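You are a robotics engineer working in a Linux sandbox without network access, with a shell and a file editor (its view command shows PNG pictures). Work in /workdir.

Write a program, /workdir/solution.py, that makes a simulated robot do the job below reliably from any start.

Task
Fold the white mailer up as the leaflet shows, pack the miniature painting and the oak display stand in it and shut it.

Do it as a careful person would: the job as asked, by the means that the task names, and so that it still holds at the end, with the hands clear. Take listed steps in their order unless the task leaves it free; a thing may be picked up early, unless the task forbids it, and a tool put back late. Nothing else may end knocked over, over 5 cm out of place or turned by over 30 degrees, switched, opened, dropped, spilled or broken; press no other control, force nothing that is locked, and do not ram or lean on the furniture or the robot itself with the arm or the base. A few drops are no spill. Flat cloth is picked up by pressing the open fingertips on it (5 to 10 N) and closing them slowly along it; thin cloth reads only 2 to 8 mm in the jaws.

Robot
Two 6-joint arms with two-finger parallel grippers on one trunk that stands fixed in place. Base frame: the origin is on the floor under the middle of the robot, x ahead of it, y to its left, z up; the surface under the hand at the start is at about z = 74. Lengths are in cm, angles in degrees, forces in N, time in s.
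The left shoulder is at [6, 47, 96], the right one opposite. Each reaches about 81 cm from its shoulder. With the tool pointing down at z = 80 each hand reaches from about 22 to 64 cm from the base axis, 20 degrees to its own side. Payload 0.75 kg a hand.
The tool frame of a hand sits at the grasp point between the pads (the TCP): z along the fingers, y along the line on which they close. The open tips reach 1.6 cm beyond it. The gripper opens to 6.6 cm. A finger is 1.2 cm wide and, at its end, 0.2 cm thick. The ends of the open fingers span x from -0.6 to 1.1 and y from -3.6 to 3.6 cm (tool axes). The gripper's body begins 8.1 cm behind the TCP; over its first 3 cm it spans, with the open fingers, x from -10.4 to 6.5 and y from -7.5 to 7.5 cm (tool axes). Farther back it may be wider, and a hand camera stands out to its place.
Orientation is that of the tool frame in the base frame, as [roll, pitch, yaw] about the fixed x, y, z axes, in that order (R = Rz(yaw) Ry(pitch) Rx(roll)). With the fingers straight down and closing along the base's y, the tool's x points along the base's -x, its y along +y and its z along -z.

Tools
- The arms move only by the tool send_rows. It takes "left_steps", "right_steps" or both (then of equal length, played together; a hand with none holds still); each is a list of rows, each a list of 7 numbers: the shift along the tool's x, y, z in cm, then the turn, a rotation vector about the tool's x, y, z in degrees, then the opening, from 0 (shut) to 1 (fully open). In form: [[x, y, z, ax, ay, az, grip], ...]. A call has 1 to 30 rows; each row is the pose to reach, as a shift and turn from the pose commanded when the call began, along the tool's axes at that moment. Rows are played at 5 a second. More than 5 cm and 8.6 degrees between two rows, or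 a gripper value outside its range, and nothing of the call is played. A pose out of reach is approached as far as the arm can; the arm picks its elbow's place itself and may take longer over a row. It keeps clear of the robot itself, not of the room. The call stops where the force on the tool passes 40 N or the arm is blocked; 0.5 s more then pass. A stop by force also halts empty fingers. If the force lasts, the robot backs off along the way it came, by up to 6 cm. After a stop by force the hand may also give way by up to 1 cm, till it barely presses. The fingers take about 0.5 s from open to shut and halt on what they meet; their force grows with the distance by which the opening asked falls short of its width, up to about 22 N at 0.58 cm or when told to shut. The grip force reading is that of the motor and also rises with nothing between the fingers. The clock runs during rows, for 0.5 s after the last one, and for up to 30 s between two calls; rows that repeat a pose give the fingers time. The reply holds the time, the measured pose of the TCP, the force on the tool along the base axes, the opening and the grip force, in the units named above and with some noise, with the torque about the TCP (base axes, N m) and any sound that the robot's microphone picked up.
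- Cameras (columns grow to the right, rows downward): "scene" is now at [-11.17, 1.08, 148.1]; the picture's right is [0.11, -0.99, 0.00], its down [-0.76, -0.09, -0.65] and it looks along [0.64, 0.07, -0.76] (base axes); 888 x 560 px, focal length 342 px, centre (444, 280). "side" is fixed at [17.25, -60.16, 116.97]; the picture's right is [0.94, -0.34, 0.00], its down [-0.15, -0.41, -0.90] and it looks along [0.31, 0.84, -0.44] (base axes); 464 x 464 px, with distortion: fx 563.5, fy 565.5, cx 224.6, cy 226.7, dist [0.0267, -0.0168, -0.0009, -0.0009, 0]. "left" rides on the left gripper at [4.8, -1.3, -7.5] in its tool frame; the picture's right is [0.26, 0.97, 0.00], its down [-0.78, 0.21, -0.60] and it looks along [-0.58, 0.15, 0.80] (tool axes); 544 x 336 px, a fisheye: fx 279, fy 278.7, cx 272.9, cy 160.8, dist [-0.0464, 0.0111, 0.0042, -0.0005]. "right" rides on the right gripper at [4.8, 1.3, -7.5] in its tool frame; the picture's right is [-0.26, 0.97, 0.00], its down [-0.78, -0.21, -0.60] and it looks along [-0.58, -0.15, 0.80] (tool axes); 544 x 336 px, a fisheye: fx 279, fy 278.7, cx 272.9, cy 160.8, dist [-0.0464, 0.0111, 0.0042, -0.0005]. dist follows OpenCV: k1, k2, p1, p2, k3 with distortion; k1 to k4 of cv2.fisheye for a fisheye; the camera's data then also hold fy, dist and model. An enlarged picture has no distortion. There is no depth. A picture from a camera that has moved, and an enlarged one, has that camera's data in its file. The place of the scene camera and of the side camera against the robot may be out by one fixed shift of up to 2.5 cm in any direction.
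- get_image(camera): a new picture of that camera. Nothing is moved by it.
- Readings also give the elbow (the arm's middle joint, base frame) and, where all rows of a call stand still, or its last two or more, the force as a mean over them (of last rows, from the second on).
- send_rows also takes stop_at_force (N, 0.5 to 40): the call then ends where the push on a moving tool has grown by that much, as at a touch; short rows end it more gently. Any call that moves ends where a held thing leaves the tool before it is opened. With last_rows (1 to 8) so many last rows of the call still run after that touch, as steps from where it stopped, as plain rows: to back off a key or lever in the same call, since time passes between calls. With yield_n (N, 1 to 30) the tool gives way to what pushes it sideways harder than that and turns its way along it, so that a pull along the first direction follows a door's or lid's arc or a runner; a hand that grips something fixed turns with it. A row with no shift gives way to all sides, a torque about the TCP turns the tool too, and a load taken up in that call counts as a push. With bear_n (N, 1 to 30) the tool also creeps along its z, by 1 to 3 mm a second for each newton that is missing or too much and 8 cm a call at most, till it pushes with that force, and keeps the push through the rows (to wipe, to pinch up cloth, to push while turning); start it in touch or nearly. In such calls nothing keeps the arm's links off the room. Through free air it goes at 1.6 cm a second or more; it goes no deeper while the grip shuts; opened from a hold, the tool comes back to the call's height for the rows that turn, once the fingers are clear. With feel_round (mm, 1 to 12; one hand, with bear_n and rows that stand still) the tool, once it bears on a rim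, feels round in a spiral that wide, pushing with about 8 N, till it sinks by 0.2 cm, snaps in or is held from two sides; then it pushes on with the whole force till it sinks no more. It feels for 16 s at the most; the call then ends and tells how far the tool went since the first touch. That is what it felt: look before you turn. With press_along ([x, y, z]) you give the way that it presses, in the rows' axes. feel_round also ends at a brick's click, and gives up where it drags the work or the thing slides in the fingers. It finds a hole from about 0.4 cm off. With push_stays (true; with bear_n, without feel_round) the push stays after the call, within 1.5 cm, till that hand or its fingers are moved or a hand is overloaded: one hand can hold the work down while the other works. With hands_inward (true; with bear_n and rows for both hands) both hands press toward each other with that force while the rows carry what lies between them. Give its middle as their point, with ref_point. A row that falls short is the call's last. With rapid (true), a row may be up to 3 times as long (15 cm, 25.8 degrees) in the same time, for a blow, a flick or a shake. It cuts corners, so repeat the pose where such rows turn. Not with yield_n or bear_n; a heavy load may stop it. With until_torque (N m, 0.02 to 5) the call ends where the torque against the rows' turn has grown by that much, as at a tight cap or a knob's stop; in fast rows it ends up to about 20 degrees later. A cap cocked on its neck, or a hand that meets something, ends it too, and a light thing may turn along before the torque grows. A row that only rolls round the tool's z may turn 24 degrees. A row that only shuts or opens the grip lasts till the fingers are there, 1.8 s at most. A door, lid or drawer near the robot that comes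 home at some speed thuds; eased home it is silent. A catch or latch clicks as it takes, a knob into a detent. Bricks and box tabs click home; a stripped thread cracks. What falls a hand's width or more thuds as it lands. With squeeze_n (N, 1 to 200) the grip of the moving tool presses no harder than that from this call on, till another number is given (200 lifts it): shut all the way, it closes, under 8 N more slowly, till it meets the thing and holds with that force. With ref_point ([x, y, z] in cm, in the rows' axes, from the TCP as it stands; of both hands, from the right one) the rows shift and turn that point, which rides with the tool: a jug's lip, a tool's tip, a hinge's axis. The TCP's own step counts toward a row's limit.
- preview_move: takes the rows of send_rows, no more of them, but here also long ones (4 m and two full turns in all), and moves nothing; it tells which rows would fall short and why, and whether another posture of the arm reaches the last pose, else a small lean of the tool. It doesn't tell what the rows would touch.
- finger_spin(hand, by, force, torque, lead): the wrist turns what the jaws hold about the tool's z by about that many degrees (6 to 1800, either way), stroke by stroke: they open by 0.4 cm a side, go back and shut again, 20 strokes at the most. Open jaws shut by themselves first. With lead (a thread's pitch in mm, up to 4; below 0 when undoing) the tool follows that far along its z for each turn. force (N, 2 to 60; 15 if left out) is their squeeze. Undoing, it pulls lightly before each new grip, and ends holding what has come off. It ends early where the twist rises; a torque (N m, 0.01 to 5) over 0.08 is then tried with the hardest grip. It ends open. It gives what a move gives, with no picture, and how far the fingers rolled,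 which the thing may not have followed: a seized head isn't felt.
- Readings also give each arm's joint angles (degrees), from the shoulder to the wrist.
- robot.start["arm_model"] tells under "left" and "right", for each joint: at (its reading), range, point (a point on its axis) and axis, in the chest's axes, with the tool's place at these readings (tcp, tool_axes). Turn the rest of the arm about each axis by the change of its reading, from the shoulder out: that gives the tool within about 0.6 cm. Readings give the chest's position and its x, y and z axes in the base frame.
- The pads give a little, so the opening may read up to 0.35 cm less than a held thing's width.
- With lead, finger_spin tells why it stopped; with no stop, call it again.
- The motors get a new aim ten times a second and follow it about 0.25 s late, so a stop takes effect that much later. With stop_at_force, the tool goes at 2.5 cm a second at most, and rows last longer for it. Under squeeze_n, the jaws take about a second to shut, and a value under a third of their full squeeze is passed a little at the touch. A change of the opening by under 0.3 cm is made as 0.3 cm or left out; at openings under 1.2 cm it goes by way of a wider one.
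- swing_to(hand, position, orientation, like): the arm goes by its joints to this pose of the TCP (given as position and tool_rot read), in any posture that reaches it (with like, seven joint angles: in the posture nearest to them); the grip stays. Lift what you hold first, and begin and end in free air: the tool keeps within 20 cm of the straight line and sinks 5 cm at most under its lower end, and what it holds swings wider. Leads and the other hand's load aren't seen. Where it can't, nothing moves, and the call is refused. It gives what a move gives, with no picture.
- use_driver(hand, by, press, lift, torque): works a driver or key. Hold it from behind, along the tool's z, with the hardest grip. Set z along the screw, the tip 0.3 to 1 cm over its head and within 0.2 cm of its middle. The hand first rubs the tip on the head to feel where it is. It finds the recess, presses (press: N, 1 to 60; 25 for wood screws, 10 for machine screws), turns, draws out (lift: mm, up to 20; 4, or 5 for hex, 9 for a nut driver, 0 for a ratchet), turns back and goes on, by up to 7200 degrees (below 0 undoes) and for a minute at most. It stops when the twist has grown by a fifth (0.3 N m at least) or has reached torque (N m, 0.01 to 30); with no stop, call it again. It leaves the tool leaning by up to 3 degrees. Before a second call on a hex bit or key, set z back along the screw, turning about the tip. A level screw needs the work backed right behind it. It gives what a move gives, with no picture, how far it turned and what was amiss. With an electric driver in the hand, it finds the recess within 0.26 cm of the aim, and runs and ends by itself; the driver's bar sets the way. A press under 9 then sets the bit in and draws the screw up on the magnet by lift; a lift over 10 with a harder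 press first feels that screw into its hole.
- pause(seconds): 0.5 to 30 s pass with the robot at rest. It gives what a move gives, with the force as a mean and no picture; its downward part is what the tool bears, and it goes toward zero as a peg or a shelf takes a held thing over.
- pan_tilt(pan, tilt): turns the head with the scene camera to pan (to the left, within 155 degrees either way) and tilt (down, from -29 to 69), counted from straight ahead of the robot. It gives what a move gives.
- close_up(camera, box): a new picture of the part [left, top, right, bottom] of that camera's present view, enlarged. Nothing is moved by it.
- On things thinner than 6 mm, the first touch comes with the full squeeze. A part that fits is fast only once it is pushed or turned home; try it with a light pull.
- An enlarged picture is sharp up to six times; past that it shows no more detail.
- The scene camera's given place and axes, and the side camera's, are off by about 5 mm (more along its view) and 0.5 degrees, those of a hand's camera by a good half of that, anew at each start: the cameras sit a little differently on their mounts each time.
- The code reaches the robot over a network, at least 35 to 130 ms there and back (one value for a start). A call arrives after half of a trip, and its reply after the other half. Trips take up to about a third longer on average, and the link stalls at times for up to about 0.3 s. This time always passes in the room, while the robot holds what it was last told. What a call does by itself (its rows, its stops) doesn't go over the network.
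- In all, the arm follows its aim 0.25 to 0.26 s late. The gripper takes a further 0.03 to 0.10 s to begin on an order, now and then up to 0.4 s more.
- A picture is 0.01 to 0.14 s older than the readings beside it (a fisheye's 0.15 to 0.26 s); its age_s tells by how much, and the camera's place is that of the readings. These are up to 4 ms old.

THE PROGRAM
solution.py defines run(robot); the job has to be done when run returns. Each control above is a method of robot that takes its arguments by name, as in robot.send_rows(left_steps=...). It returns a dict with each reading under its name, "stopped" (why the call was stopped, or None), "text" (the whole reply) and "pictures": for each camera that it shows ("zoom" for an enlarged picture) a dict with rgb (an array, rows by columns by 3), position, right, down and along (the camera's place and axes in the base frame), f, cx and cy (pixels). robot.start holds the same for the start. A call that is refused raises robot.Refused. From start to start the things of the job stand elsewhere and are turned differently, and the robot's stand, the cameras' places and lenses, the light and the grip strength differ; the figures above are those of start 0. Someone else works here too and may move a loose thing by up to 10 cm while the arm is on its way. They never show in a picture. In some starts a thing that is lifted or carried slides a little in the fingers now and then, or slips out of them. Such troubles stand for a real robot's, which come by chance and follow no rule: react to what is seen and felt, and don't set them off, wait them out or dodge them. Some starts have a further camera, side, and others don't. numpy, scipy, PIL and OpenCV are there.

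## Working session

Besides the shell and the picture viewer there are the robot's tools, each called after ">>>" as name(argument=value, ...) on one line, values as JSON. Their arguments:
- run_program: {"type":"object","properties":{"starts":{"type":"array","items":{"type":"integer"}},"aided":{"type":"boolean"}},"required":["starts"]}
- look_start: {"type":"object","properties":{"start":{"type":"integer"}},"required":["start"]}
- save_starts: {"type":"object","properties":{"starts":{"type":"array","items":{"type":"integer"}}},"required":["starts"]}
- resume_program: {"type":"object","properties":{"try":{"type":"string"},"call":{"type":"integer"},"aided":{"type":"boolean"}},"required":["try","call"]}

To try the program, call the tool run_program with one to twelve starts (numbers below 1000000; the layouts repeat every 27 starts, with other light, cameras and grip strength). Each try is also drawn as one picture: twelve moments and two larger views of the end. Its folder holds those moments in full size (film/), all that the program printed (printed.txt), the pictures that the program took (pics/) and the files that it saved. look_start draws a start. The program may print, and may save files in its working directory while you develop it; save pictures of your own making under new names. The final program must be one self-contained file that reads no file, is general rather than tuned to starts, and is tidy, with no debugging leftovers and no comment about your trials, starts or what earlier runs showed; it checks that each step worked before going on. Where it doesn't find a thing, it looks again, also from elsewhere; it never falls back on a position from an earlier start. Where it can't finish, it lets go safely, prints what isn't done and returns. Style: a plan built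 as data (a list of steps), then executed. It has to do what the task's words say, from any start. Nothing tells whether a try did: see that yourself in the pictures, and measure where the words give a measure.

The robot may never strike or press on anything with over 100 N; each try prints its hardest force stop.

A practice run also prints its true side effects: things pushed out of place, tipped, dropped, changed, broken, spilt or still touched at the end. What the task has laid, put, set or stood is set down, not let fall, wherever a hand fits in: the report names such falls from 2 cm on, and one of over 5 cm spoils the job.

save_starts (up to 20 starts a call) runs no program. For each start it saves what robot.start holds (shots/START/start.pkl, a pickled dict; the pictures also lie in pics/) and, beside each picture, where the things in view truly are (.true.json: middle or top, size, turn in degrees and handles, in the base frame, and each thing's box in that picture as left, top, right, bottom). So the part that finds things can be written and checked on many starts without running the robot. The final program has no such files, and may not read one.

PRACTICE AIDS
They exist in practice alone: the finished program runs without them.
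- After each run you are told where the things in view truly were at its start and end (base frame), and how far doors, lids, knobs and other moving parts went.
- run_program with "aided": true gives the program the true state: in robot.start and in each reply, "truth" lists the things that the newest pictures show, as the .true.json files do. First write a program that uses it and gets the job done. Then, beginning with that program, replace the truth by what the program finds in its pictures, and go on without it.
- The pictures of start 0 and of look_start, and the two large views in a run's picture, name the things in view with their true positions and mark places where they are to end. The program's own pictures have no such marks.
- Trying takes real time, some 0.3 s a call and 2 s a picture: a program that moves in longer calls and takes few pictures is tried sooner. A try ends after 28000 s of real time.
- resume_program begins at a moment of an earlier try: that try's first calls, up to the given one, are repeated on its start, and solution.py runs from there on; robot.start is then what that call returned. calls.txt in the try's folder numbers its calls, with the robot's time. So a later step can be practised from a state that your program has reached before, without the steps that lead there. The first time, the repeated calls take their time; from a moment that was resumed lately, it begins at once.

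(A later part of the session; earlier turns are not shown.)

View /workdir/tmp/rect.png

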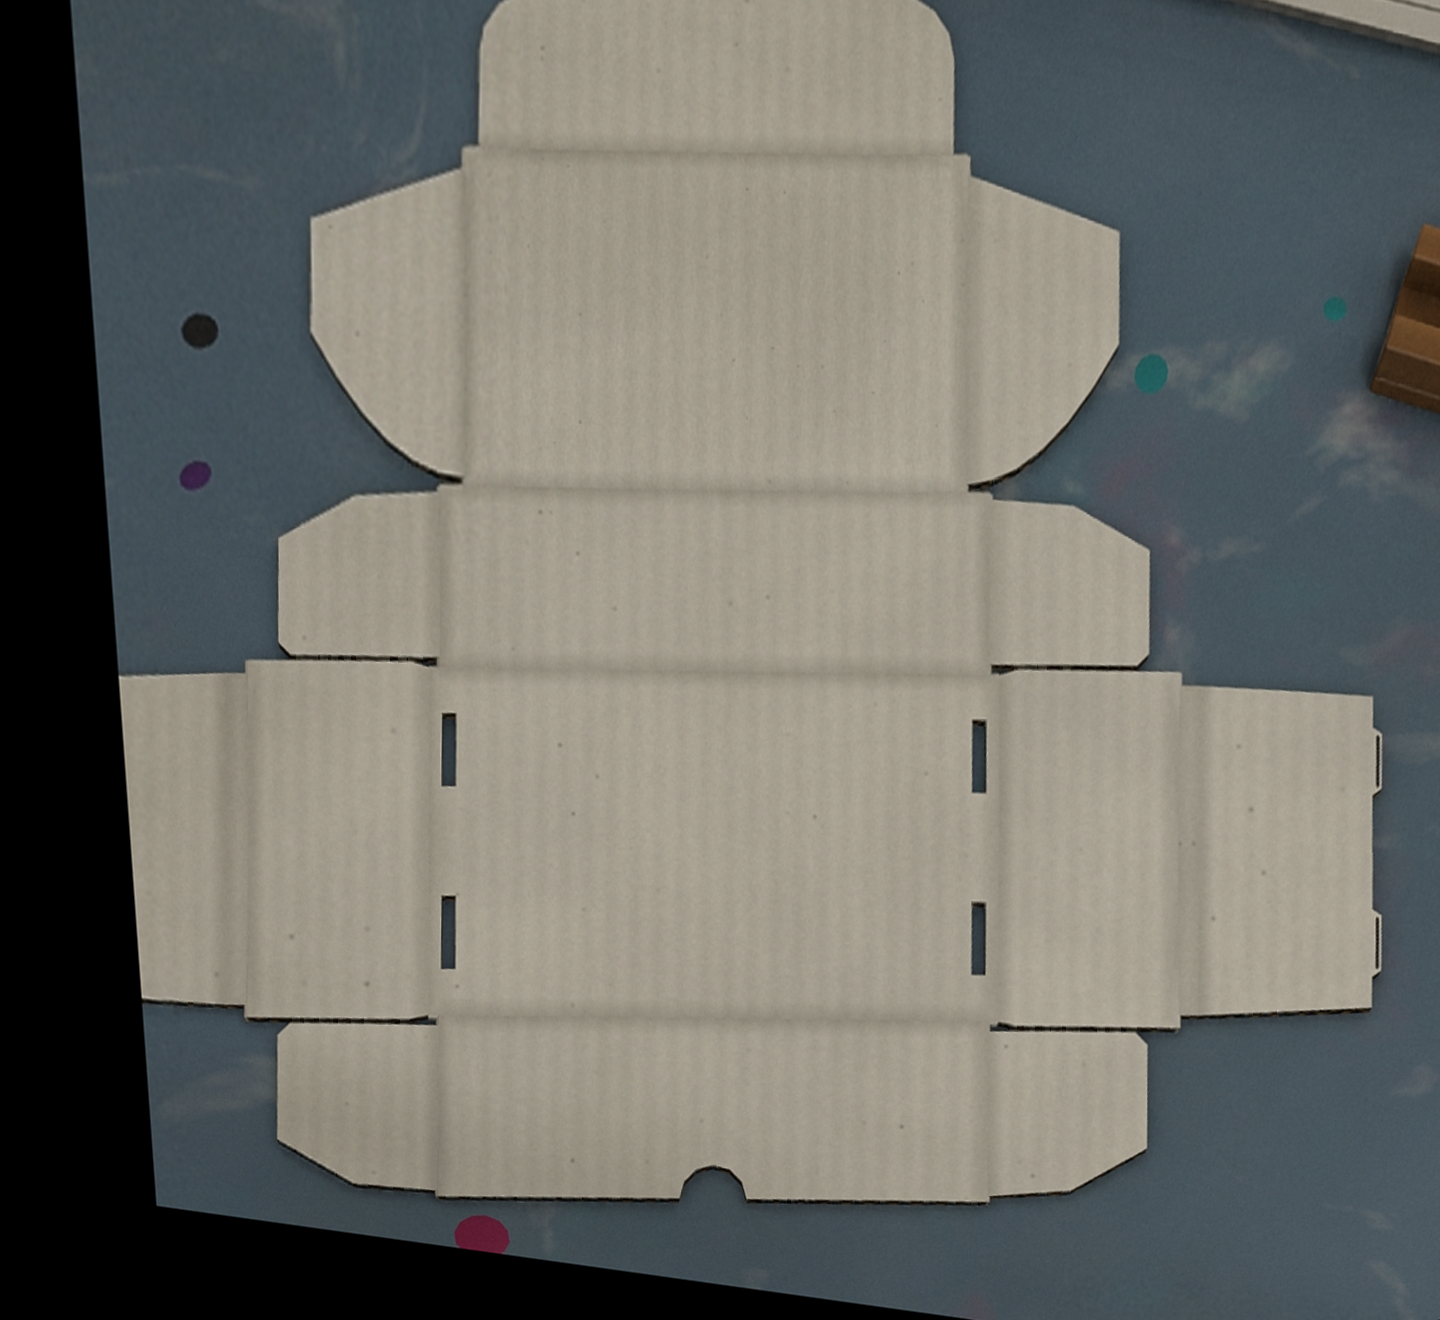

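```bash
cd /workdir; mkdir -p dev; cat > dev/lib0.py <<'E'
import numpy as np, pickle, cv2, time
from scipy.spatial.transform import Rotation as Rot, Slerp
np.set_printoptions(precision=2, suppress=True, linewidth=160)
DOWN = np.diag([-1.0, 1.0, -1.0])
def rpy(v): return Rot.from_euler('xyz', v, degrees=True).as_matrix()
def to_rpy(R): return Rot.from_matrix(R).as_euler('xyz', degrees=True)
def rot(axis, deg):
    a = np.array({'x': (1,0,0), 'y': (0,1,0), 'z': (0,0,1)}.get(axis) if isinstance(axis, str) else axis, float)
    return Rot.from_rotvec(a/np.linalg.norm(a)*np.radians(deg)).as_matrix()
def rotvec(R): return np.degrees(Rot.from_matrix(R).as_rotvec())
class Rig:
    def __init__(s, robot):
        s.r = robot; s.last = robot.start; s.log = []
        s.cmd = {h: [np.array(s.last[h+'_position'], float), rpy(s.last[h+'_tool_rot']), min(1, s.last[h+'_finger_gap']/6.6)] for h in ('left', 'right')}
    def pose(s, h): return np.array(s.last[h+'_position'], float), rpy(s.last[h+'_tool_rot'])
    def swing(s, h, p, R, **k):
        s.last = s.r.swing_to(hand=h, position=[float(v) for v in p], orientation=[float(v) for v in to_rpy(R)], **k)
        s.cmd[h][:2] = np.array(p, float), R
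        return s.last
    def go(s, left=None, right=None, step=3.0, turn=7.0, hold=0, **opt):
        ways = {h: w for h, w in (('left', left), ('right', right)) if w}
        n = max(len(w) for w in ways.values())
        rows = {h: [] for h in ways}; cur = {h: s.cmd[h] for h in ways}
        for i in range(n):
            nxt = {}
            for h, w in ways.items():
                t = w[min(i, len(w)-1)]
                nxt[h] = [np.array(t[0], float) if t[0] is not None else cur[h][0], t[1] if t[1] is not None else cur[h][1], t[2] if len(t) > 2 and t[2] is not None else cur[h][2]]
            k = int(max(1, *[np.ceil(max(np.linalg.norm(nxt[h][0]-cur[h][0])/step, np.linalg.norm(rotvec(cur[h][1].T@nxt[h][1]))/turn)-1e-6) for h in ways]))
            for h in ways:
                rv = Rot.from_matrix(cur[h][1].T@nxt[h][1]).as_rotvec()
                for j in range(1, k+1):
                    f = j/k
                    rows[h].append([cur[h][0]+f*(nxt[h][0]-cur[h][0]), cur[h][1]@Rot.from_rotvec(rv*f).as_matrix(), cur[h][2]+f*(nxt[h][2]-cur[h][2])])
            cur = nxt
        for h in ways: rows[h] += [rows[h][-1]]*hold
        N = len(next(iter(rows.values())))
        for a in range(0, N, 30):
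            args = {}
            for h in ways:
                p0, R0, _ = s.cmd[h]
                args[h+'_steps'] = [[*map(float, R0.T@(p-p0)), *map(float, rotvec(R0.T@R)), float(g)] for p, R, g in rows[h][a:a+30]]
            s.last = s.r.send_rows(**args, **opt)
            for h in ways: s.cmd[h] = list(rows[h][a:a+30][-1])
            if s.last['stopped']:
                print('STOP', s.last['stopped'])
                for h in ways: s.cmd[h][:2] = s.pose(h)
                break
            for line in s.last['text'].split('\n'):
                if 'reach' in line or 'sound' in line or 'click' in line: print('  !', line)
        return s.last
    def show(s, h, tag=''):
        p, R = s.pose(h)
        print(tag, h, 'p', p, 'dp', p-s.cmd[h][0], 'dR', rotvec(R@s.cmd[h][1].T), 'F', s.last[h+'_contact_force'], 'gap', s.last[h+'_finger_gap'], 'q', s.last[h+'_joint angles'])
    def zoom(s, P, half, scene):
        d = np.array(P)-scene['position']; w = d@scene['along']
        u = scene['cx']+scene['f']*(d@scene['right'])/w; v = scene['cy']+scene['f']*(d@scene['down'])/w
        hw = half*scene['f']/w; hh = hw*560/888
        return s.r.close_up(camera='scene', box=[int(u-hw), int(v-hh), int(u+hw), int(v+hh)])
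E
cat > dev/e1.py <<'E'
def run(robot):
    g = Rig(robot); scene = robot.start['pictures']['scene']
    out = []
    r = robot.preview_move(right_steps=[[0,0,0,0,0,0,1]]); print(r['text'], r.keys())
    g.swing('left', [35, 45, 102], DOWN); g.show('left'); print(g.last['text'])
    P = np.array([35., 0, 100])
    g.swing('right', P, DOWN); g.show('right')
    def shot(tag, hand=False):
        p, R = g.pose('right'); g.show('right', tag)
        r = g.zoom(p-4*R[:, 2], 16, scene)
        out.append((tag, dict(g.last), r['pictures']['zoom']))
        if hand: out.append((tag+'h', dict(g.last), robot.get_image(camera='right')['pictures']['right']))
    # the scene camera looks about 45 degrees down: lean the tool so that it is seen square on
    v = P-scene['position']; v /= np.linalg.norm(v)
    T = rot('y', 40)@DOWN
    for name, R0 in (('d', DOWN), ('t', T)):
        for a in (0, 45, 90, 135, 180):
            for grip in ((1, 0) if a in (0, 90) else (0,)):
                g.go(right=[(P, R0@rot('z', -a), grip)], hold=3)
                shot(f'{name}{a}g{grip}', a == 0 and name == 'd')
    pickle.dump(out, open('grip.pkl', 'wb'))
E
cat dev/lib0.py dev/e1.py > solution.py
```

```text
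(no output)
```

>>> run_program(starts=[0], aided=true)

```text
start 0: the program ran to its end; ended at 29 s after 33 calls; force stops 0; side effects: none; picture: runs/004_start0/film.png
truly, at the start (base frame, cm): white mailer middle [28.0, 10.6, 74.1], turned -113.0 degrees; miniature painting middle [29.4, 47.2, 74.9], turned 117.0 degrees; white mailer inside top [28.4, 10.4, 74.3], turned -113.0 degrees; oak display stand middle [42.0, -13.7, 74.8], turned 179.0 degrees; white mailer right back ear middle [31.4, -3.3, 74.1], turned to 0.0 degrees (shut 90.0, open 0.0); white mailer right outer wall middle [23.3, -0.7, 74.1], turned to -0.0 degrees (shut 90.0, open 0.0); white mailer back wall middle [36.0, 7.3, 74.1], turned to -0.0 degrees (shut 90.0, open 0.0); white mailer right wall top middle [22.0, -3.8, 74.1], turned to 0.0 degrees (shut 90.0, open 0.0); white mailer left inner wall middle [35.3, 27.9, 74.1], turned to 0.0 degrees (shut 90.0, open 0.0); white mailer right inner wall middle [20.7, -6.7, 74.1], turned to 0.0 degrees (shut 90.0, open 0.0); white mailer right front ear middle [15.8, 3.3, 74.1], turned to -0.0 degrees (shut 90.0, open 0.0); white mailer right lid wing middle [39.8, -5.6, 74.1], turned to 0.0 degrees (shut 90.0, open 0.0); white mailer left wall top middle [34.1, 25.0, 74.1], turned to 0.0 degrees (shut 90.0, open 0.0); white mailer front wall middle [20.1, 13.9, 74.1], turned to 0.0 degrees (shut 90.0, open 0.0); white mailer lid middle [43.8, 4.0, 74.1], turned to -0.0 degrees (shut 90.0, open 0.0); white mailer left outer wall middle [32.8, 21.9, 74.1], turned to -0.0 degrees (shut 90.0, open 0.0)
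truly, at the end (base frame, cm): white mailer middle [28.0, 10.6, 74.1], turned -113.0 degrees; miniature painting middle [29.4, 47.2, 74.9], turned 117.0 degrees; white mailer inside top [28.4, 10.4, 74.3], turned -113.0 degrees; oak display stand middle [42.0, -13.7, 74.8], turned 179.0 degrees; white mailer right back ear middle [31.4, -3.3, 74.1], turned to 0.0 degrees (shut 90.0, open 0.0); white mailer right lid wing middle [39.8, -5.6, 74.1], turned to 0.0 degrees (shut 90.0, open 0.0); white mailer back wall middle [36.0, 7.3, 74.1], turned to -0.0 degrees (shut 90.0, open 0.0); white mailer lid middle [43.8, 4.0, 74.1], turned to -0.0 degrees (shut 90.0, open 0.0); white mailer right outer wall middle [23.3, -0.7, 74.1], turned to -0.0 degrees (shut 90.0, open 0.0); white mailer right wall top middle [22.0, -3.8, 74.1], turned to 0.0 degrees (shut 90.0, open 0.0); white mailer right inner wall middle [20.7, -6.7, 74.1], turned to 0.0 degrees (shut 90.0, open 0.0); white mailer tuck flap middle [51.2, 0.9, 74.1], turned to -0.0 degrees (shut 90.0, open 0.0); white mailer left lid wing middle [47.8, 13.5, 74.1], turned to 0.0 degrees (shut 90.0, open 0.0); white mailer left back ear middle [40.3, 17.9, 74.1], turned to 0.0 degrees (shut 90.0, open 0.0); white mailer right front ear middle [15.8, 3.3, 74.1], turned to -0.0 degrees (shut 90.0, open 0.0); white mailer front wall middle [20.1, 13.9, 74.1], turned to 0.0 degrees (shut 90.0, open 0.0)
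truly, parts that move: white mailer right back ear turns from 90 (shut) to 0 (open) degrees: 0 at the start, 0 to 0 on the way, 0 at the end; white mailer right outer wall turns from 90 (shut) to 0 (open) degrees: -0 at the start, -0 to -0 on the way, -0 at the end; white mailer back wall turns from 90 (shut) to 0 (open) degrees: -0 at the start, -0 to -0 on the way, -0 at the end; white mailer right wall top turns from 90 (shut) to 0 (open) degrees: 0 at the start, 0 to 0 on the way, 0 at the end; white mailer left inner wall turns from 90 (shut) to 0 (open) degrees: 0 at the start, 0 to 0 on the way, 0 at the end; white mailer right inner wall turns from 90 (shut) to 0 (open) degrees: 0 at the start, 0 to 0 on the way, 0 at the end; white mailer right front ear turns from 90 (shut) to 0 (open) degrees: -0 at the start, -0 to -0 on the way, -0 at the end; white mailer right lid wing turns from 90 (shut) to 0 (open) degrees: 0 at the start, 0 to 0 on the way, 0 at the end
9.7, 0.0, 24.2, 0.1, 107.0, 58.4]
d45g0 right p [34.9   0.1  98.98] dp [-0.1   0.1  -1.02] dR [-0.92  0.78  0.  ] F [-5.1, -7.0, -1.7] gap 0.0 q [58.4, 50.1, 0.0, 23.8, 0.2, 107.3, 13.4]
d90g1 right p [34.94  0.01 98.93] dp [-0.06  0.01 -1.07] dR [-1.3   0.7  -0.21] F [-11.4, -18.2, -6.9] gap 6.6 q [58.4, 50.3, 0.0, 23.6, -0.1, 107.6, -31.4]
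d90g0 right p [34.99  0.01 98.88] dp [-0.01  0.01 -1.12] dR [-1.3   0.6  -0.31] F [2.9, 5.4, 3.0] gap 0.0 q [58.4, 50.4, 0.0, 23.6, -0.2, 107.6, -31.4]
d135g0 right p [34.96  0.01 99.11] dp [-0.04  0.01 -0.89] dR [-1.06  0.64 -0.3 ] F [-11.2, -19.7, -6.5] gap 0.0 q [58.4, 50.3, 0.0, 23.2, -0.1, 107.7, -76.4]
d180g0 right p [35.04  0.03 98.57] dp [ 0.04  0.03 -1.43] dR [-1.5   0.61 -0.39] F [7.9, 12.0, 5.2] gap 0.0 q [58.4, 50.5, 0.0, 23.9, -0.3, 107.2, -121.4]
  ! right hand out of reach, approached as far as the arm can: row 2 (row 2: the arm is stretched; short by 0.2 cm and 8.0 degrees)
t0g1 right p [34.97 -0.21 99.22] dp [-0.03 -0.21 -0.78] dR [ 60.09   1.12 163.17] F [-4.4, -9.3, -0.6] gap 0.59 q [58.6, 54.5, 0.0, 14.8, -1.1, 113.3, -116.3]
t0g0 right p [34.97 -0.16 99.12] dp [-0.03 -0.16 -0.88] dR [ 59.97   1.05 162.78] F [0.9, 0.6, 2.6] gap 0.0 q [58.6, 55.7, 0.0, 12.6, -1.1, 114.4, -116.0]
t45g0 right p [34.95 -0.17 98.54] dp [-0.05 -0.17 -1.46] dR [ 60.17   1.43 161.97] F [3.9, 4.6, 2.4] gap 0.0 q [58.6, 54.2, 0.0, 16.8, -1.1, 112.3, -160.4]
  ! right hand out of reach, approached as far as the arm can: row 3 (row 3: joint 6 at its end (1 is at the shoulder); short by 0.1 cm and 5.0 degrees)
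t90g1 right p [34.97 -0.19 99.13] dp [-0.03 -0.19 -0.87] dR [ 48.74 -12.74 135.53] F [1.2, 1.6, 3.0] gap 2.81 q [58.6, 54.2, 0.0, 15.6, -1.1, 112.9, -175.1]
t90g0 right p [34.92 -0.13 98.09] dp [-0.08 -0.13 -1.91] dR [ 49.12 -11.46 135.37] F [6.3, 10.2, 2.1] gap 0.0 q [58.6, 54.3, 0.0, 17.5, -1.0, 111.8, -175.2]
  ! right hand out of reach, approached as far as the arm can: row 1 (row 1: joint 6 at its end (1 is at the shoulder); short by 0.1 cm and 6.0 degrees)
t135g0 right p [34.92 -0.13 98.08] dp [-0.08 -0.13 -1.92] dR [ 32.4  -25.58  94.25] F [5.8, 8.0, 2.3] gap 0.0 q [58.7, 54.3, 0.0, 17.5, -1.0, 111.8, -175.2]
  ! right hand out of reach, approached as far as the arm can: row 1 (row 1: joint 6 at its end (1 is at the shoulder); short by 0.1 cm and 6.0 degrees)
t180g0 right p [34.88 -0.12 97.16] dp [-0.12 -0.12 -2.84] dR [ 15.44 -33.44  52.22] F [12.8, 18.6, 1.3] gap 0.0 q [58.7, 54.5, 0.0, 19.0, -1.0, 111.1, -175.2]
```

```bash
cd /workdir; ls runs/004_start0; head -c 2500 runs/004_start0/printed.txt; python3 -c "
import pickle, cv2, numpy as np
o=pickle.load(open('runs/004_start0/grip.pkl','rb'))
ims=[cv2.cvtColor(p['rgb'],cv2.COLOR_RGB2BGR)[:,120:760] for t,l,p in o if t in ('d0g1','d0g0','d45g0','d90g1','d135g0','d180g0')]
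ims=[(255*(i/255.)**0.6).astype('u1') for i in ims]
cv2.imwrite('tmp/a.png',np.vstack([np.hstack(ims[:3]),np.hstack(ims[3:])]))
"
```

```text
calls.txt
film
film.png
grip.pkl
pics
printed.txt
solution.py
every row is in reach dict_keys(['stopped', 'text', 'every row is in reach', 'truth', 'pictures'])
 left p [ 35.21  44.89 101.18] dp [ 0.21 -0.11 -0.82] dR [ 0.1  1.4 -0. ] F [12.4, -1.6, 2.1] gap 6.6 q [4.2, -10.7, 0.0, 111.1, 0.0, 81.0, 4.1]
time: 1.2
left_position: [35.21, 44.89, 101.18]
left_tool_rot: [179.9, -1.4, -180.0]
left_contact_force: [12.4, -1.6, 2.1]
left_torque: [0.01, -0.32, -0.02]
left_finger_gap: 6.6
left_gripper_force: 0.0
left_joint angles: [4.2, -10.7, 0.0, 111.1, 0.0, 81.0, 4.1]
left_elbow: [6.32, 47.0, 126.59]
right_position: [28.91, 2.43, 97.57]
right_tool_rot: [-179.2, -0.4, -179.9]
right_contact_force: [8.1, 16.5, 5.6]
right_torque: [-0.28, 0.16, 0.01]
right_finger_gap: 6.6
right_gripper_force: 0.0
right_joint angles: [65.1, 43.7, 0.0, 38.6, 0.1, 98.6, 65.0]
right_elbow: [16.5, -24.31, 113.61]
chest position: [0.01, 0.0, 95.99]
chest axes: [[1.0, 0.0, 0.0], [0.0, 1.0, 0.0], [0.0, 0.0, 1.0]]
head pan, tilt: [6.5, 49.5]
 right p [34.81  0.02 99.25] dp [-0.19  0.02 -0.75] dR [-0.6  0.4  0. ] F [-14.7, -23.8, -7.7] gap 6.6 q [58.5, 48.7, 0.0, 26.0, 0.1, 106.0, 58.4]
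d0g1 right p [34.85  0.07 99.24] dp [-0.15  0.07 -0.76] dR [-0.7  0.5  0. ] F [-14.3, -21.3, -7.8] gap 6.6 q [58.5, 49.6, 0.0, 24.3, 0.1, 107.0, 58.4]
d0g0 right p [34.89  0.05 99.23] dp [-0.11  0.05 -0.77] dR [-0.8  0.5  0. ] F [-3.2, -4.9, 0.0] gap 0.0 q [58.4, 49.7, 0.0, 24.2, 0.1, 107.0, 58.4]
d45g0 right p [34.9   0.1  98.98] dp [-0.1   0.1  -1.02] dR [-0.92  0.78  0.  ] F [-5.1, -7.0, -1.7] gap 0.0 q [58.4, 50.1, 0.0, 23.8, 0.2, 107.3, 13.4]
d90g1 right p [34.94  0.01 98.93] dp [-0.06  0.01 -1.07] dR [-1.3   0.7  -0.21] F [-11.4, -18.2, -6.9] gap 6.6 q [58.4, 50.3, 0.0, 23.6, -0.1, 107.6, -31.4]
d90g0 right p [34.99  0.01 98.88] dp [-0.01  0.01 -1.12] dR [-1.3   0.6  -0.31] F [2.9, 5.4, 3.0] gap 0.0 q [58.4, 50.4, 0.0, 23.6, -0.2, 107.6, -31.4]
d135g0 right p [34.96  0.01 99.11] dp [-0.04  0.01 -0.89] dR [-1.06  0.64 -0.3 ] F [-11.2, -19.7, -6.5] gap 0.0 q [58.4, 50.3, 0.0, 23.2, -0.1, 107.7, -76.4]
d180g0 right p [35.04  0.03 98.57] dp [ 0.04  0.03 -1.43] dR [-1.5   0.61 -0.39] F [7.9, 12.0, 5.2] gap 0.0 q [58.4, 50.5, 0.0, 23.9, -0.3, 107.2, -121.4]
  ! right hand out of reach, approached as far as the arm can: row 2 (row 2: the arm is stretched; short by 0.2 cm and 8.0 degrees)
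t0g1 right p [34.97 -0.21 99.22] dp [-0.03 -0.21 -0.78] dR [ 60.09   1.12 163.17] F [-4.4, -9.3, -0.6] gap 0.59 q [58.6, 54.5, 0.0, 14.8, -1.1, 113.3, -116.3]
t0g0 right p [34.97 -0.16 99.1
```

View /workdir/tmp/a.png

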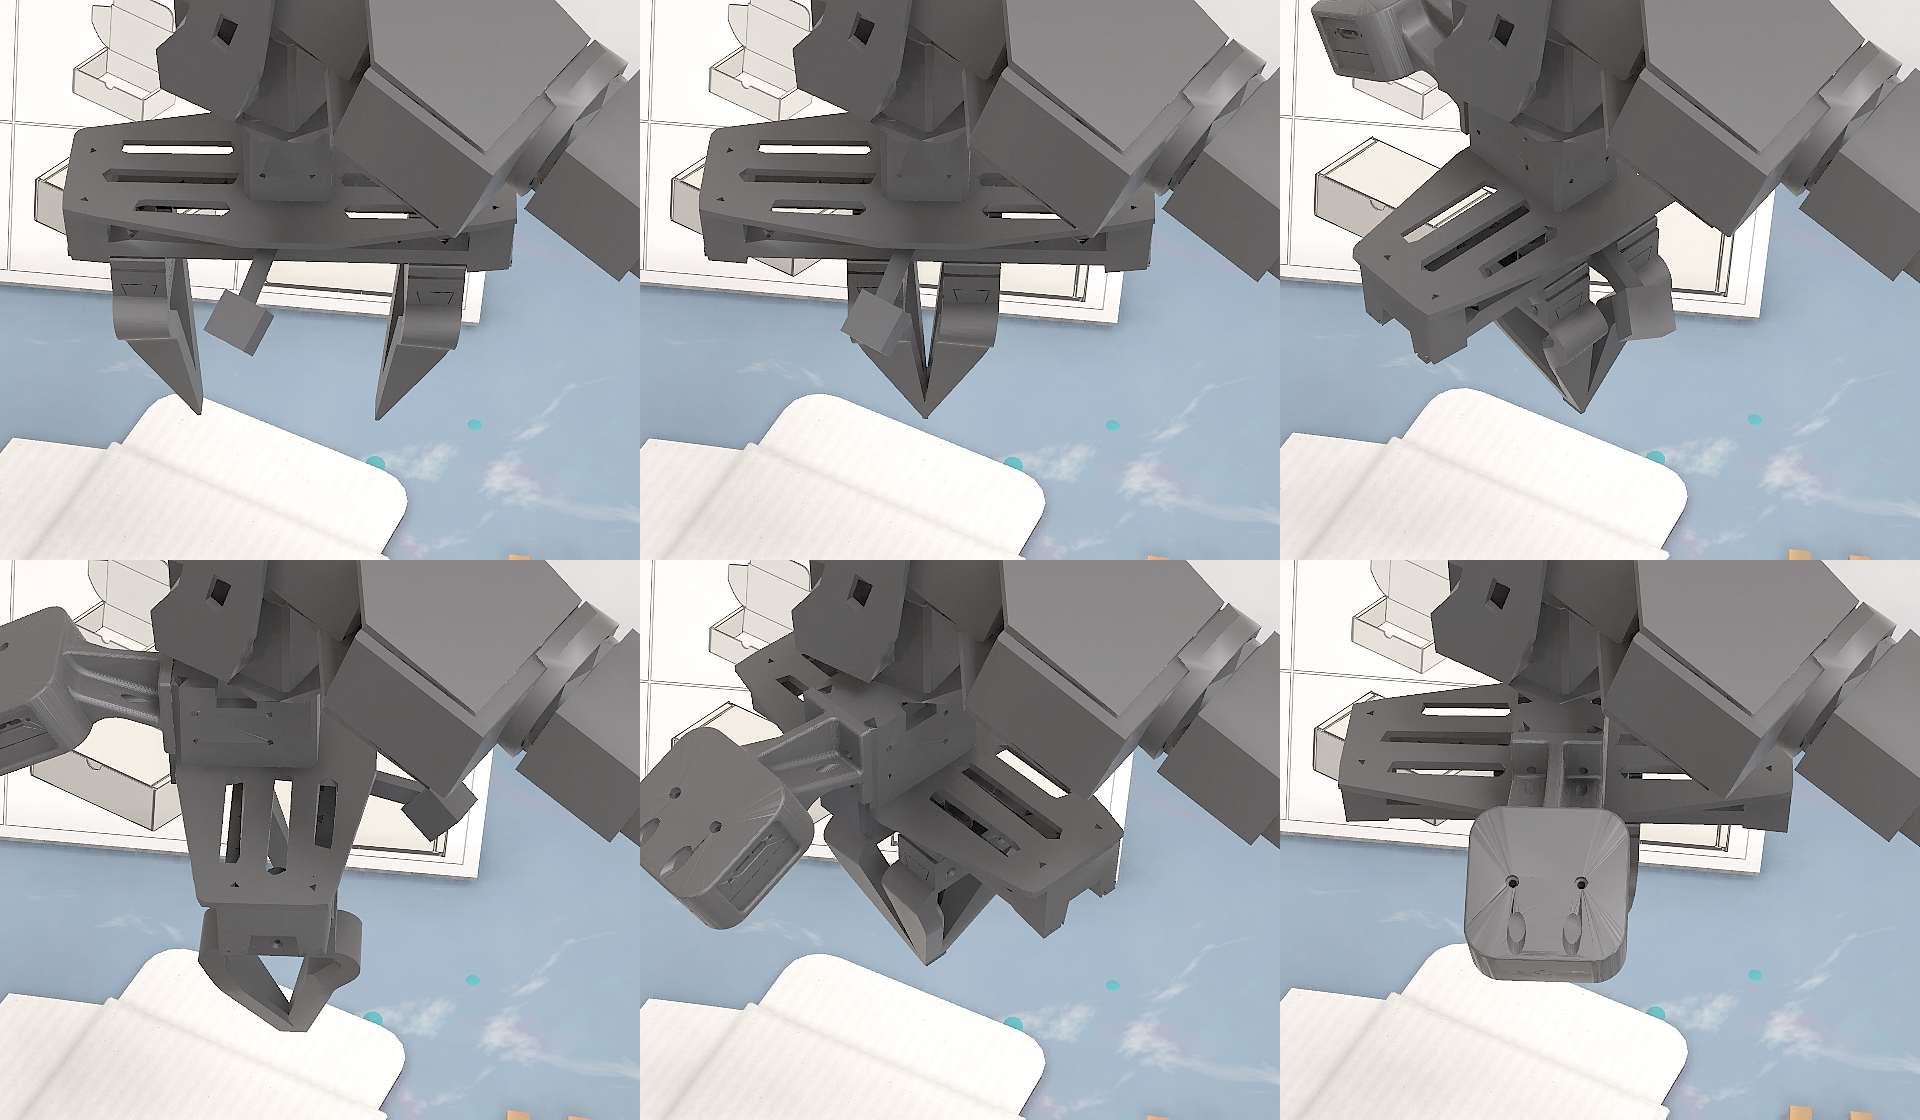

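```bash
cd /workdir; cat >> dev/lib0.py <<'E'
SHOULDER = {'left': np.array([6., 47, 96]), 'right': np.array([6., -47, 96])}
UPPER, FORE, HAND, CRANK = 30.594, 30.0, 19.97, 11.31
def ik(h, p, R, flip=False):
    """joint angles [waist, shoulder, elbow, forearm roll, wrist pitch, wrist roll], wrist distance"""
    sg = -1 if h == 'left' else 1
    w = np.array(p)-HAND*R[:, 2]-SHOULDER[h]
    az = np.degrees(np.arctan2(w[1], w[0])); r = np.hypot(w[0], w[1]); d = np.linalg.norm(w)
    if d >= UPPER+FORE: return None, d
    tilt = np.degrees(np.arctan2(r, w[2]))
    a = np.degrees(np.arccos((UPPER**2+d*d-FORE**2)/(2*UPPER*d))); b = np.degrees(np.arccos((FORE**2+d*d-UPPER**2)/(2*FORE*d)))
    q1 = tilt-a-CRANK; q3 = tilt+b-q1
    F = rot('z', az)@rot('y', tilt+b)
    M = F.T@R
    q5 = np.degrees(np.arccos(np.clip(M[2, 2], -1, 1))); q4 = np.degrees(np.arctan2(M[1, 2], M[0, 2])); q6 = np.degrees(np.arctan2(M[2, 1], -M[2, 0]))
    if flip: q5, q4, q6 = -q5, (q4+360) % 360-180, (q6+360) % 360-180
    return np.array([sg*az, q1, q3, sg*q4, q5, sg*q6]), d
def frame(z, x=None, y=None):
    z = np.array(z, float); z /= np.linalg.norm(z)
    if x is not None:
        x = np.array(x, float); x = x-z*(x@z); x /= np.linalg.norm(x); y = np.cross(z, x)
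    else:
        y = np.array(y, float); y = y-z*(y@z); y /= np.linalg.norm(y); x = np.cross(y, z)
    return np.column_stack([x, y, z])
E
python3 - <<'E'
exec(open('dev/lib0.py').read())
o=pickle.load(open('runs/004_start0/grip.pkl','rb'))
for t,l,p in o[:12:2]:
    for h in ('left','right'):
        print(h, ik(h,l[h+'_position'],rpy(l[h+'_tool_rot']))[0], l[h+'_joint angles'])
R=frame([0,-1,0],x=[0,0,-1]); 
for a in range(-150,180,50): print(a, ik('left',[28,-2,108],R@rot('z',a)))
E
cat > dev/e1.py <<'E'
def run(robot):
    g = Rig(robot); scene = robot.start['pictures']['scene']
    out = []
    g.swing('right', [35, -40, 112], DOWN)
    P = np.array([28., -2, 108]); R0 = frame([0,-1,0], x=[0,0,-1])
    g.swing('left', P, R0); g.show('left')
    def shot(tag, hand=False):
        p, R = g.pose('left'); g.show('left', tag)
        r = g.zoom(p-7*R[:, 2], 20, scene)
        out.append((tag, dict(g.last), r['pictures']['zoom']))
        if hand:
            out.append((tag+'z', dict(g.last), g.zoom(p-2*R[:, 2], 9, scene)['pictures']['zoom']))
            out.append((tag+'h', dict(g.last), robot.get_image(camera='left')['pictures']['left']))
    for a in (0, 45, 90, 135, -45, -90, -135):
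        for grip in ((1, 0) if a in (45, -45, 135, -135) else (1,)):
            g.go(left=[(P, R0@rot('z', a/2), grip), (P, R0@rot('z', a), grip)], hold=4)
            shot(f'{a}g{grip}', a in (45, -45, 135, -135))
        g.go(left=[(P, R0@rot('z', a/2), grip)])
    pickle.dump(out, open('grip.pkl', 'wb'))
E
cat dev/lib0.py dev/e1.py > solution.py
```

```text
left [  3.98 -10.84 111.29   0.01  81.06   4.08] [4.0, -10.8, 0.0, 111.2, 0.0, 81.1, 4.0]
right [ 58.47  49.23  24.98   0.06 106.64  58.49] [58.5, 49.6, 0.0, 24.3, 0.1, 107.0, 58.4]
left [  3.97 -10.93 111.4    0.01  81.04   4.06] [4.0, -10.8, 0.0, 111.3, 0.0, 81.1, 4.0]
right [ 58.45  49.47  24.55   0.01 106.93  58.44] [58.4, 49.7, 0.0, 24.2, 0.1, 107.0, 58.4]
left [  3.95 -10.99 111.45   0.01  81.04   4.05] [4.0, -10.9, 0.0, 111.3, 0.0, 81.1, 4.0]
right [ 58.4   49.96  24.09   0.19 107.13  13.45] [58.4, 50.1, 0.0, 23.8, 0.2, 107.3, 13.4]
left [  3.94 -11.08 111.45   0.01  81.13   4.03] [3.9, -11.0, 0.0, 111.3, 0.0, 81.2, 4.0]
right [ 58.4   50.15  23.94  -0.17 107.33 -31.34] [58.4, 50.4, 0.0, 23.6, -0.2, 107.6, -31.4]
left [  3.92 -11.19 111.51  -0.    81.09   4.02] [3.9, -11.1, 0.0, 111.4, 0.0, 81.2, 4.0]
right [  58.4    50.27   24.32   -0.28  107.   -121.28] [58.4, 50.5, 0.0, 23.9, -0.3, 107.2, -121.4]
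left [  3.93 -11.22 111.49  -0.    81.13   4.02] [3.9, -11.1, 0.0, 111.4, 0.0, 81.2, 4.0]
right [  58.62   55.88   12.2    -1.07  114.67 -115.91] [58.6, 55.7, 0.0, 12.6, -1.1, 114.4, -116.0]
-150 (array([ 52.84,  10.4 , 112.79, 125.84,  48.17,  12.72]), np.float64(38.3502398949472))
-100 (array([ 52.84,  10.4 , 112.79, 125.84,  48.17, -37.28]), np.float64(38.3502398949472))
-50 (array([ 52.84,  10.4 , 112.79, 125.84,  48.17, -87.28]), np.float64(38.3502398949472))
0 (array([  52.84,   10.4 ,  112.79,  125.84,   48.17, -137.28]), np.float64(38.3502398949472))
50 (array([ 52.84,  10.4 , 112.79, 125.84,  48.17, 172.72]), np.float64(38.3502398949472))
100 (array([ 52.84,  10.4 , 112.79, 125.84,  48.17, 122.72]), np.float64(38.3502398949472))
150 (array([ 52.84,  10.4 , 112.79, 125.84,  48.17,  72.72]), np.float64(38.3502398949472))
```

```bash
cd /workdir; cat > dev/e1.py <<'E'
def run(robot):
    g = Rig(robot); scene = robot.start['pictures']['scene']
    out = []
    g.swing('right', [35, -40, 112], DOWN)
    P = np.array([28., -2, 108]); R0 = frame([0,-1,0], x=[0,0,-1])
    q = ik('left', P, R0)[0]
    g.swing('left', P, R0, like=[q[0], q[1], 0, *q[2:]]); g.show('left'); print(q)
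    def shot(tag, hand=False):
        p, R = g.pose('left'); g.show('left', tag)
        r = g.zoom(p-7*R[:, 2], 20, scene)
        out.append((tag, dict(g.last), r['pictures']['zoom']))
        if hand:
            out.append((tag+'z', dict(g.last), g.zoom(p-2*R[:, 2], 9, scene)['pictures']['zoom']))
            out.append((tag+'h', dict(g.last), robot.get_image(camera='left')['pictures']['left']))
    for a in (0, -45, -90, -135, -180, -225, -270, -305):
        for grip in ((1, 0) if a % 90 else (1,)):
            g.go(left=[(P, R0@rot('z', a), grip)], hold=4)
            shot(f'{a}g{grip}', a % 90)
    pickle.dump(out, open('grip.pkl', 'wb'))
E
cat dev/lib0.py dev/e1.py > solution.py
```

```text
(no output)
```

>>> run_program(starts=[0])

```text
start 0: the program ran to its end; ended at 36 s after 42 calls; force stops 0; side effects: none; picture: runs/005_start0/film.png
truly, at the start (base frame, cm): white mailer middle [28.0, 10.6, 74.1], turned -113.0 degrees; miniature painting middle [29.4, 47.2, 74.9], turned 117.0 degrees; white mailer inside top [28.4, 10.4, 74.3], turned -113.0 degrees; oak display stand middle [42.0, -13.7, 74.8], turned 179.0 degrees; white mailer right back ear middle [31.4, -3.3, 74.1], turned to 0.0 degrees (shut 90.0, open 0.0); white mailer right outer wall middle [23.3, -0.7, 74.1], turned to -0.0 degrees (shut 90.0, open 0.0); white mailer back wall middle [36.0, 7.3, 74.1], turned to -0.0 degrees (shut 90.0, open 0.0); white mailer right wall top middle [22.0, -3.8, 74.1], turned to 0.0 degrees (shut 90.0, open 0.0); white mailer left inner wall middle [35.3, 27.9, 74.1], turned to 0.0 degrees (shut 90.0, open 0.0); white mailer right inner wall middle [20.7, -6.7, 74.1], turned to 0.0 degrees (shut 90.0, open 0.0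); white mailer right front ear middle [15.8, 3.3, 74.1], turned to -0.0 degrees (shut 90.0, open 0.0); white mailer right lid wing middle [39.8, -5.6, 74.1], turned to 0.0 degrees (shut 90.0, open 0.0); white mailer left wall top middle [34.1, 25.0, 74.1], turned to 0.0 degrees (shut 90.0, open 0.0); white mailer front wall middle [20.1, 13.9, 74.1], turned to 0.0 degrees (shut 90.0, open 0.0); white mailer lid middle [43.8, 4.0, 74.1], turned to -0.0 degrees (shut 90.0, open 0.0); white mailer left outer wall middle [32.8, 21.9, 74.1], turned to -0.0 degrees (shut 90.0, open 0.0)
truly, at the end (base frame, cm): white mailer middle [28.0, 10.6, 74.1], turned -113.0 degrees; miniature painting middle [29.4, 47.2, 74.9], turned 117.0 degrees; white mailer inside top [28.4, 10.4, 74.3], turned -113.0 degrees; oak display stand middle [42.0, -13.7, 74.8], turned 179.0 degrees; paint rag middle [48.6, -54.8, 92.3], its own corners [[48.4, -56.4, 91.4], [41.8, -64.9, 91.1], [35.6, -49.0, 91.6], [59.3, -46.1, 91.3]], 49% lying open; white mailer right back ear middle [31.4, -3.3, 74.1], turned to 0.0 degrees (shut 90.0, open 0.0); white mailer right outer wall middle [23.3, -0.7, 74.1], turned to -0.0 degrees (shut 90.0, open 0.0); white mailer right wall top middle [22.0, -3.8, 74.1], turned to 0.0 degrees (shut 90.0, open 0.0); white mailer back wall middle [36.0, 7.3, 74.1], turned to -0.0 degrees (shut 90.0, open 0.0); white mailer right lid wing middle [39.8, -5.6, 74.1], turned to 0.0 degrees (shut 90.0, open 0.0); white mailer right inner wall middle [20.7, -6.7, 74.1], turned to 0.0 degrees (shut 90.0, open 0.0); white mailer lid middle [43.8, 4.0, 74.1], turned to -0.0 degrees (shut 90.0, open 0.0); white mailer right front ear middle [15.8, 3.3, 74.1], turned to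 -0.0 degrees (shut 90.0, open 0.0); white mailer front wall middle [20.1, 13.9, 74.1], turned to 0.0 degrees (shut 90.0, open 0.0); white mailer tuck flap middle [51.2, 0.9, 74.1], turned to -0.0 degrees (shut 90.0, open 0.0); white mailer left back ear middle [40.3, 17.9, 74.1], turned to 0.0 degrees (shut 90.0, open 0.0)
truly, parts that move: white mailer right back ear turns from 90 (shut) to 0 (open) degrees: 0 at the start, 0 to 0 on the way, 0 at the end; white mailer right outer wall turns from 90 (shut) to 0 (open) degrees: -0 at the start, -0 to -0 on the way, -0 at the end; white mailer back wall turns from 90 (shut) to 0 (open) degrees: -0 at the start, -0 to -0 on the way, -0 at the end; white mailer right wall top turns from 90 (shut) to 0 (open) degrees: 0 at the start, 0 to 0 on the way, 0 at the end; white mailer left inner wall turns from 90 (shut) to 0 (open) degrees: 0 at the start, 0 to 0 on the way, 0 at the end; white mailer right inner wall turns from 90 (shut) to 0 (open) degrees: 0 at the start, 0 to 0 on the way, 0 at the end; white mailer right front ear turns from 90 (shut) to 0 (open) degrees: -0 at the start, -0 to -0 on the way, -0 at the end; white mailer right lid wing turns from 90 (shut) to 0 (open) degrees: 0 at the start, 0 to 0 on the way, 0 at the end
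solution.py:89: UserWarning: Gimbal lock detected. Setting third angle to zero since it is not possible to uniquely determine all angles.
  g.swing('left', P, R0, like=[q[0], q[1], 0, *q[2:]]); g.show('left'); print(q)
 left p [ 28.04  -2.   107.87] dp [ 0.04  0.   -0.13] dR [ 0.19 -0.06 -0.1 ] F [3.3, -0.8, 5.5] gap 6.6 q [52.7, 10.6, 0.0, 112.6, 125.4, 48.1, -137.1]
[  52.84   10.4   112.79  125.84   48.17 -137.28]
0g1 left p [ 28.02  -2.   107.79] dp [ 0.02  0.   -0.21] dR [ 0.3   0.03 -0.1 ] F [2.2, -0.5, 3.8] gap 6.6 q [52.8, 10.6, 0.0, 112.7, 125.5, 48.1, -137.1]
-45g1 left p [ 28.    -2.01 107.6 ] dp [ 0.   -0.01 -0.4 ] dR [ 0.56 -0.1  -0.13] F [-1.3, 1.3, 3.6] gap 6.6 q [52.8, 10.8, 0.0, 112.8, 125.3, 48.1, -92.3]
-45g0 left p [ 27.99  -2.01 107.55] dp [-0.01 -0.01 -0.45] dR [ 0.56 -0.1  -0.23] F [-1.4, 2.6, 3.7] gap 0.0 q [52.8, 10.8, 0.0, 112.8, 125.3, 48.1, -92.3]
-90g1 left p [ 28.06  -2.02 107.43] dp [ 0.06 -0.02 -0.57] dR [0.7 0.3 0.1] F [0.1, 1.7, 2.5] gap 6.6 q [52.8, 10.8, 0.0, 112.9, 125.6, 47.9, -47.2]
-135g1 left p [ 27.95  -1.97 107.45] dp [-0.05  0.03 -0.55] dR [ 0.64 -0.1  -0.24] F [-1.3, 0.8, 2.4] gap 6.6 q [52.7, 10.9, 0.0, 112.9, 125.4, 48.3, -2.5]
-135g0 left p [ 28.04  -1.99 107.4 ] dp [ 0.04  0.01 -0.6 ] dR [ 0.7   0.4  -0.01] F [-1.6, 1.4, 4.2] gap 0.0 q [52.7, 10.9, 0.0, 112.9, 125.6, 48.2, -2.1]
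-180g1 left p [ 28.04  -1.99 107.33] dp [ 0.04  0.01 -0.67] dR [ 0.8  -0.06 -0.1 ] F [-1.8, 2.4, 1.2] gap 6.6 q [52.8, 10.9, 0.0, 113.0, 125.5, 48.1, 42.4]
-225g1 left p [ 28.05  -2.02 107.35] dp [ 0.05 -0.02 -0.65] dR [ 0.64 -0.    0.04] F [-0.6, 0.6, 1.1] gap 6.6 q [52.8, 11.0, 0.0, 113.0, 125.9, 48.1, 87.2]
-225g0 left p [ 28.    -2.   107.29] dp [ 0.    0.   -0.71] dR [ 0.78  0.19 -0.02] F [-1.8, 1.9, 1.6] gap 0.0 q [52.8, 11.0, 0.0, 113.0, 125.7, 48.1, 87.6]
-270g1 left p [ 28.    -2.   107.19] dp [ 0.    0.   -0.81] dR [ 1.   0.2 -0.1] F [-2.3, 1.9, 2.3] gap 6.56 q [52.8, 11.0, 0.0, 113.0, 125.4, 47.9, 132.6]
-305g1 left p [ 27.99  -2.03 107.2 ] dp [-0.01 -0.03 -0.8 ] dR [ 0.98  0.31 -0.09] F [-3.9, 1.9, 1.7] gap 6.56 q [52.9, 11.0, 0.0, 113.0, 125.6, 47.9, 167.6]
-305g0 left p [ 28.    -2.03 107.19] dp [ 0.   -0.03 -0.81] dR [ 0.9   0.3  -0.03] F [-0.6, 2.6, 3.2] gap 0.0 q [52.9, 11.0, 0.0, 113.0, 125.6, 47.9, 167.6]
```

```bash
cd /workdir; python3 -c "
import pickle, cv2, numpy as np
o=pickle.load(open('runs/005_start0/grip.pkl','rb'))
D={t:cv2.cvtColor(p['rgb'],cv2.COLOR_RGB2BGR) for t,l,p in o}
ims=[D[t] for t in ('-45g1','-45g0z','-135g1','-135g0z','-225g1z','-305g0z')]
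ims=[(255*(i/255.)**0.6).astype('u1') for i in ims]
cv2.imwrite('tmp/a.png',np.vstack([np.hstack(ims[i:i+2]) for i in (0,2,4)]))
"
```

```text
(no output)
```

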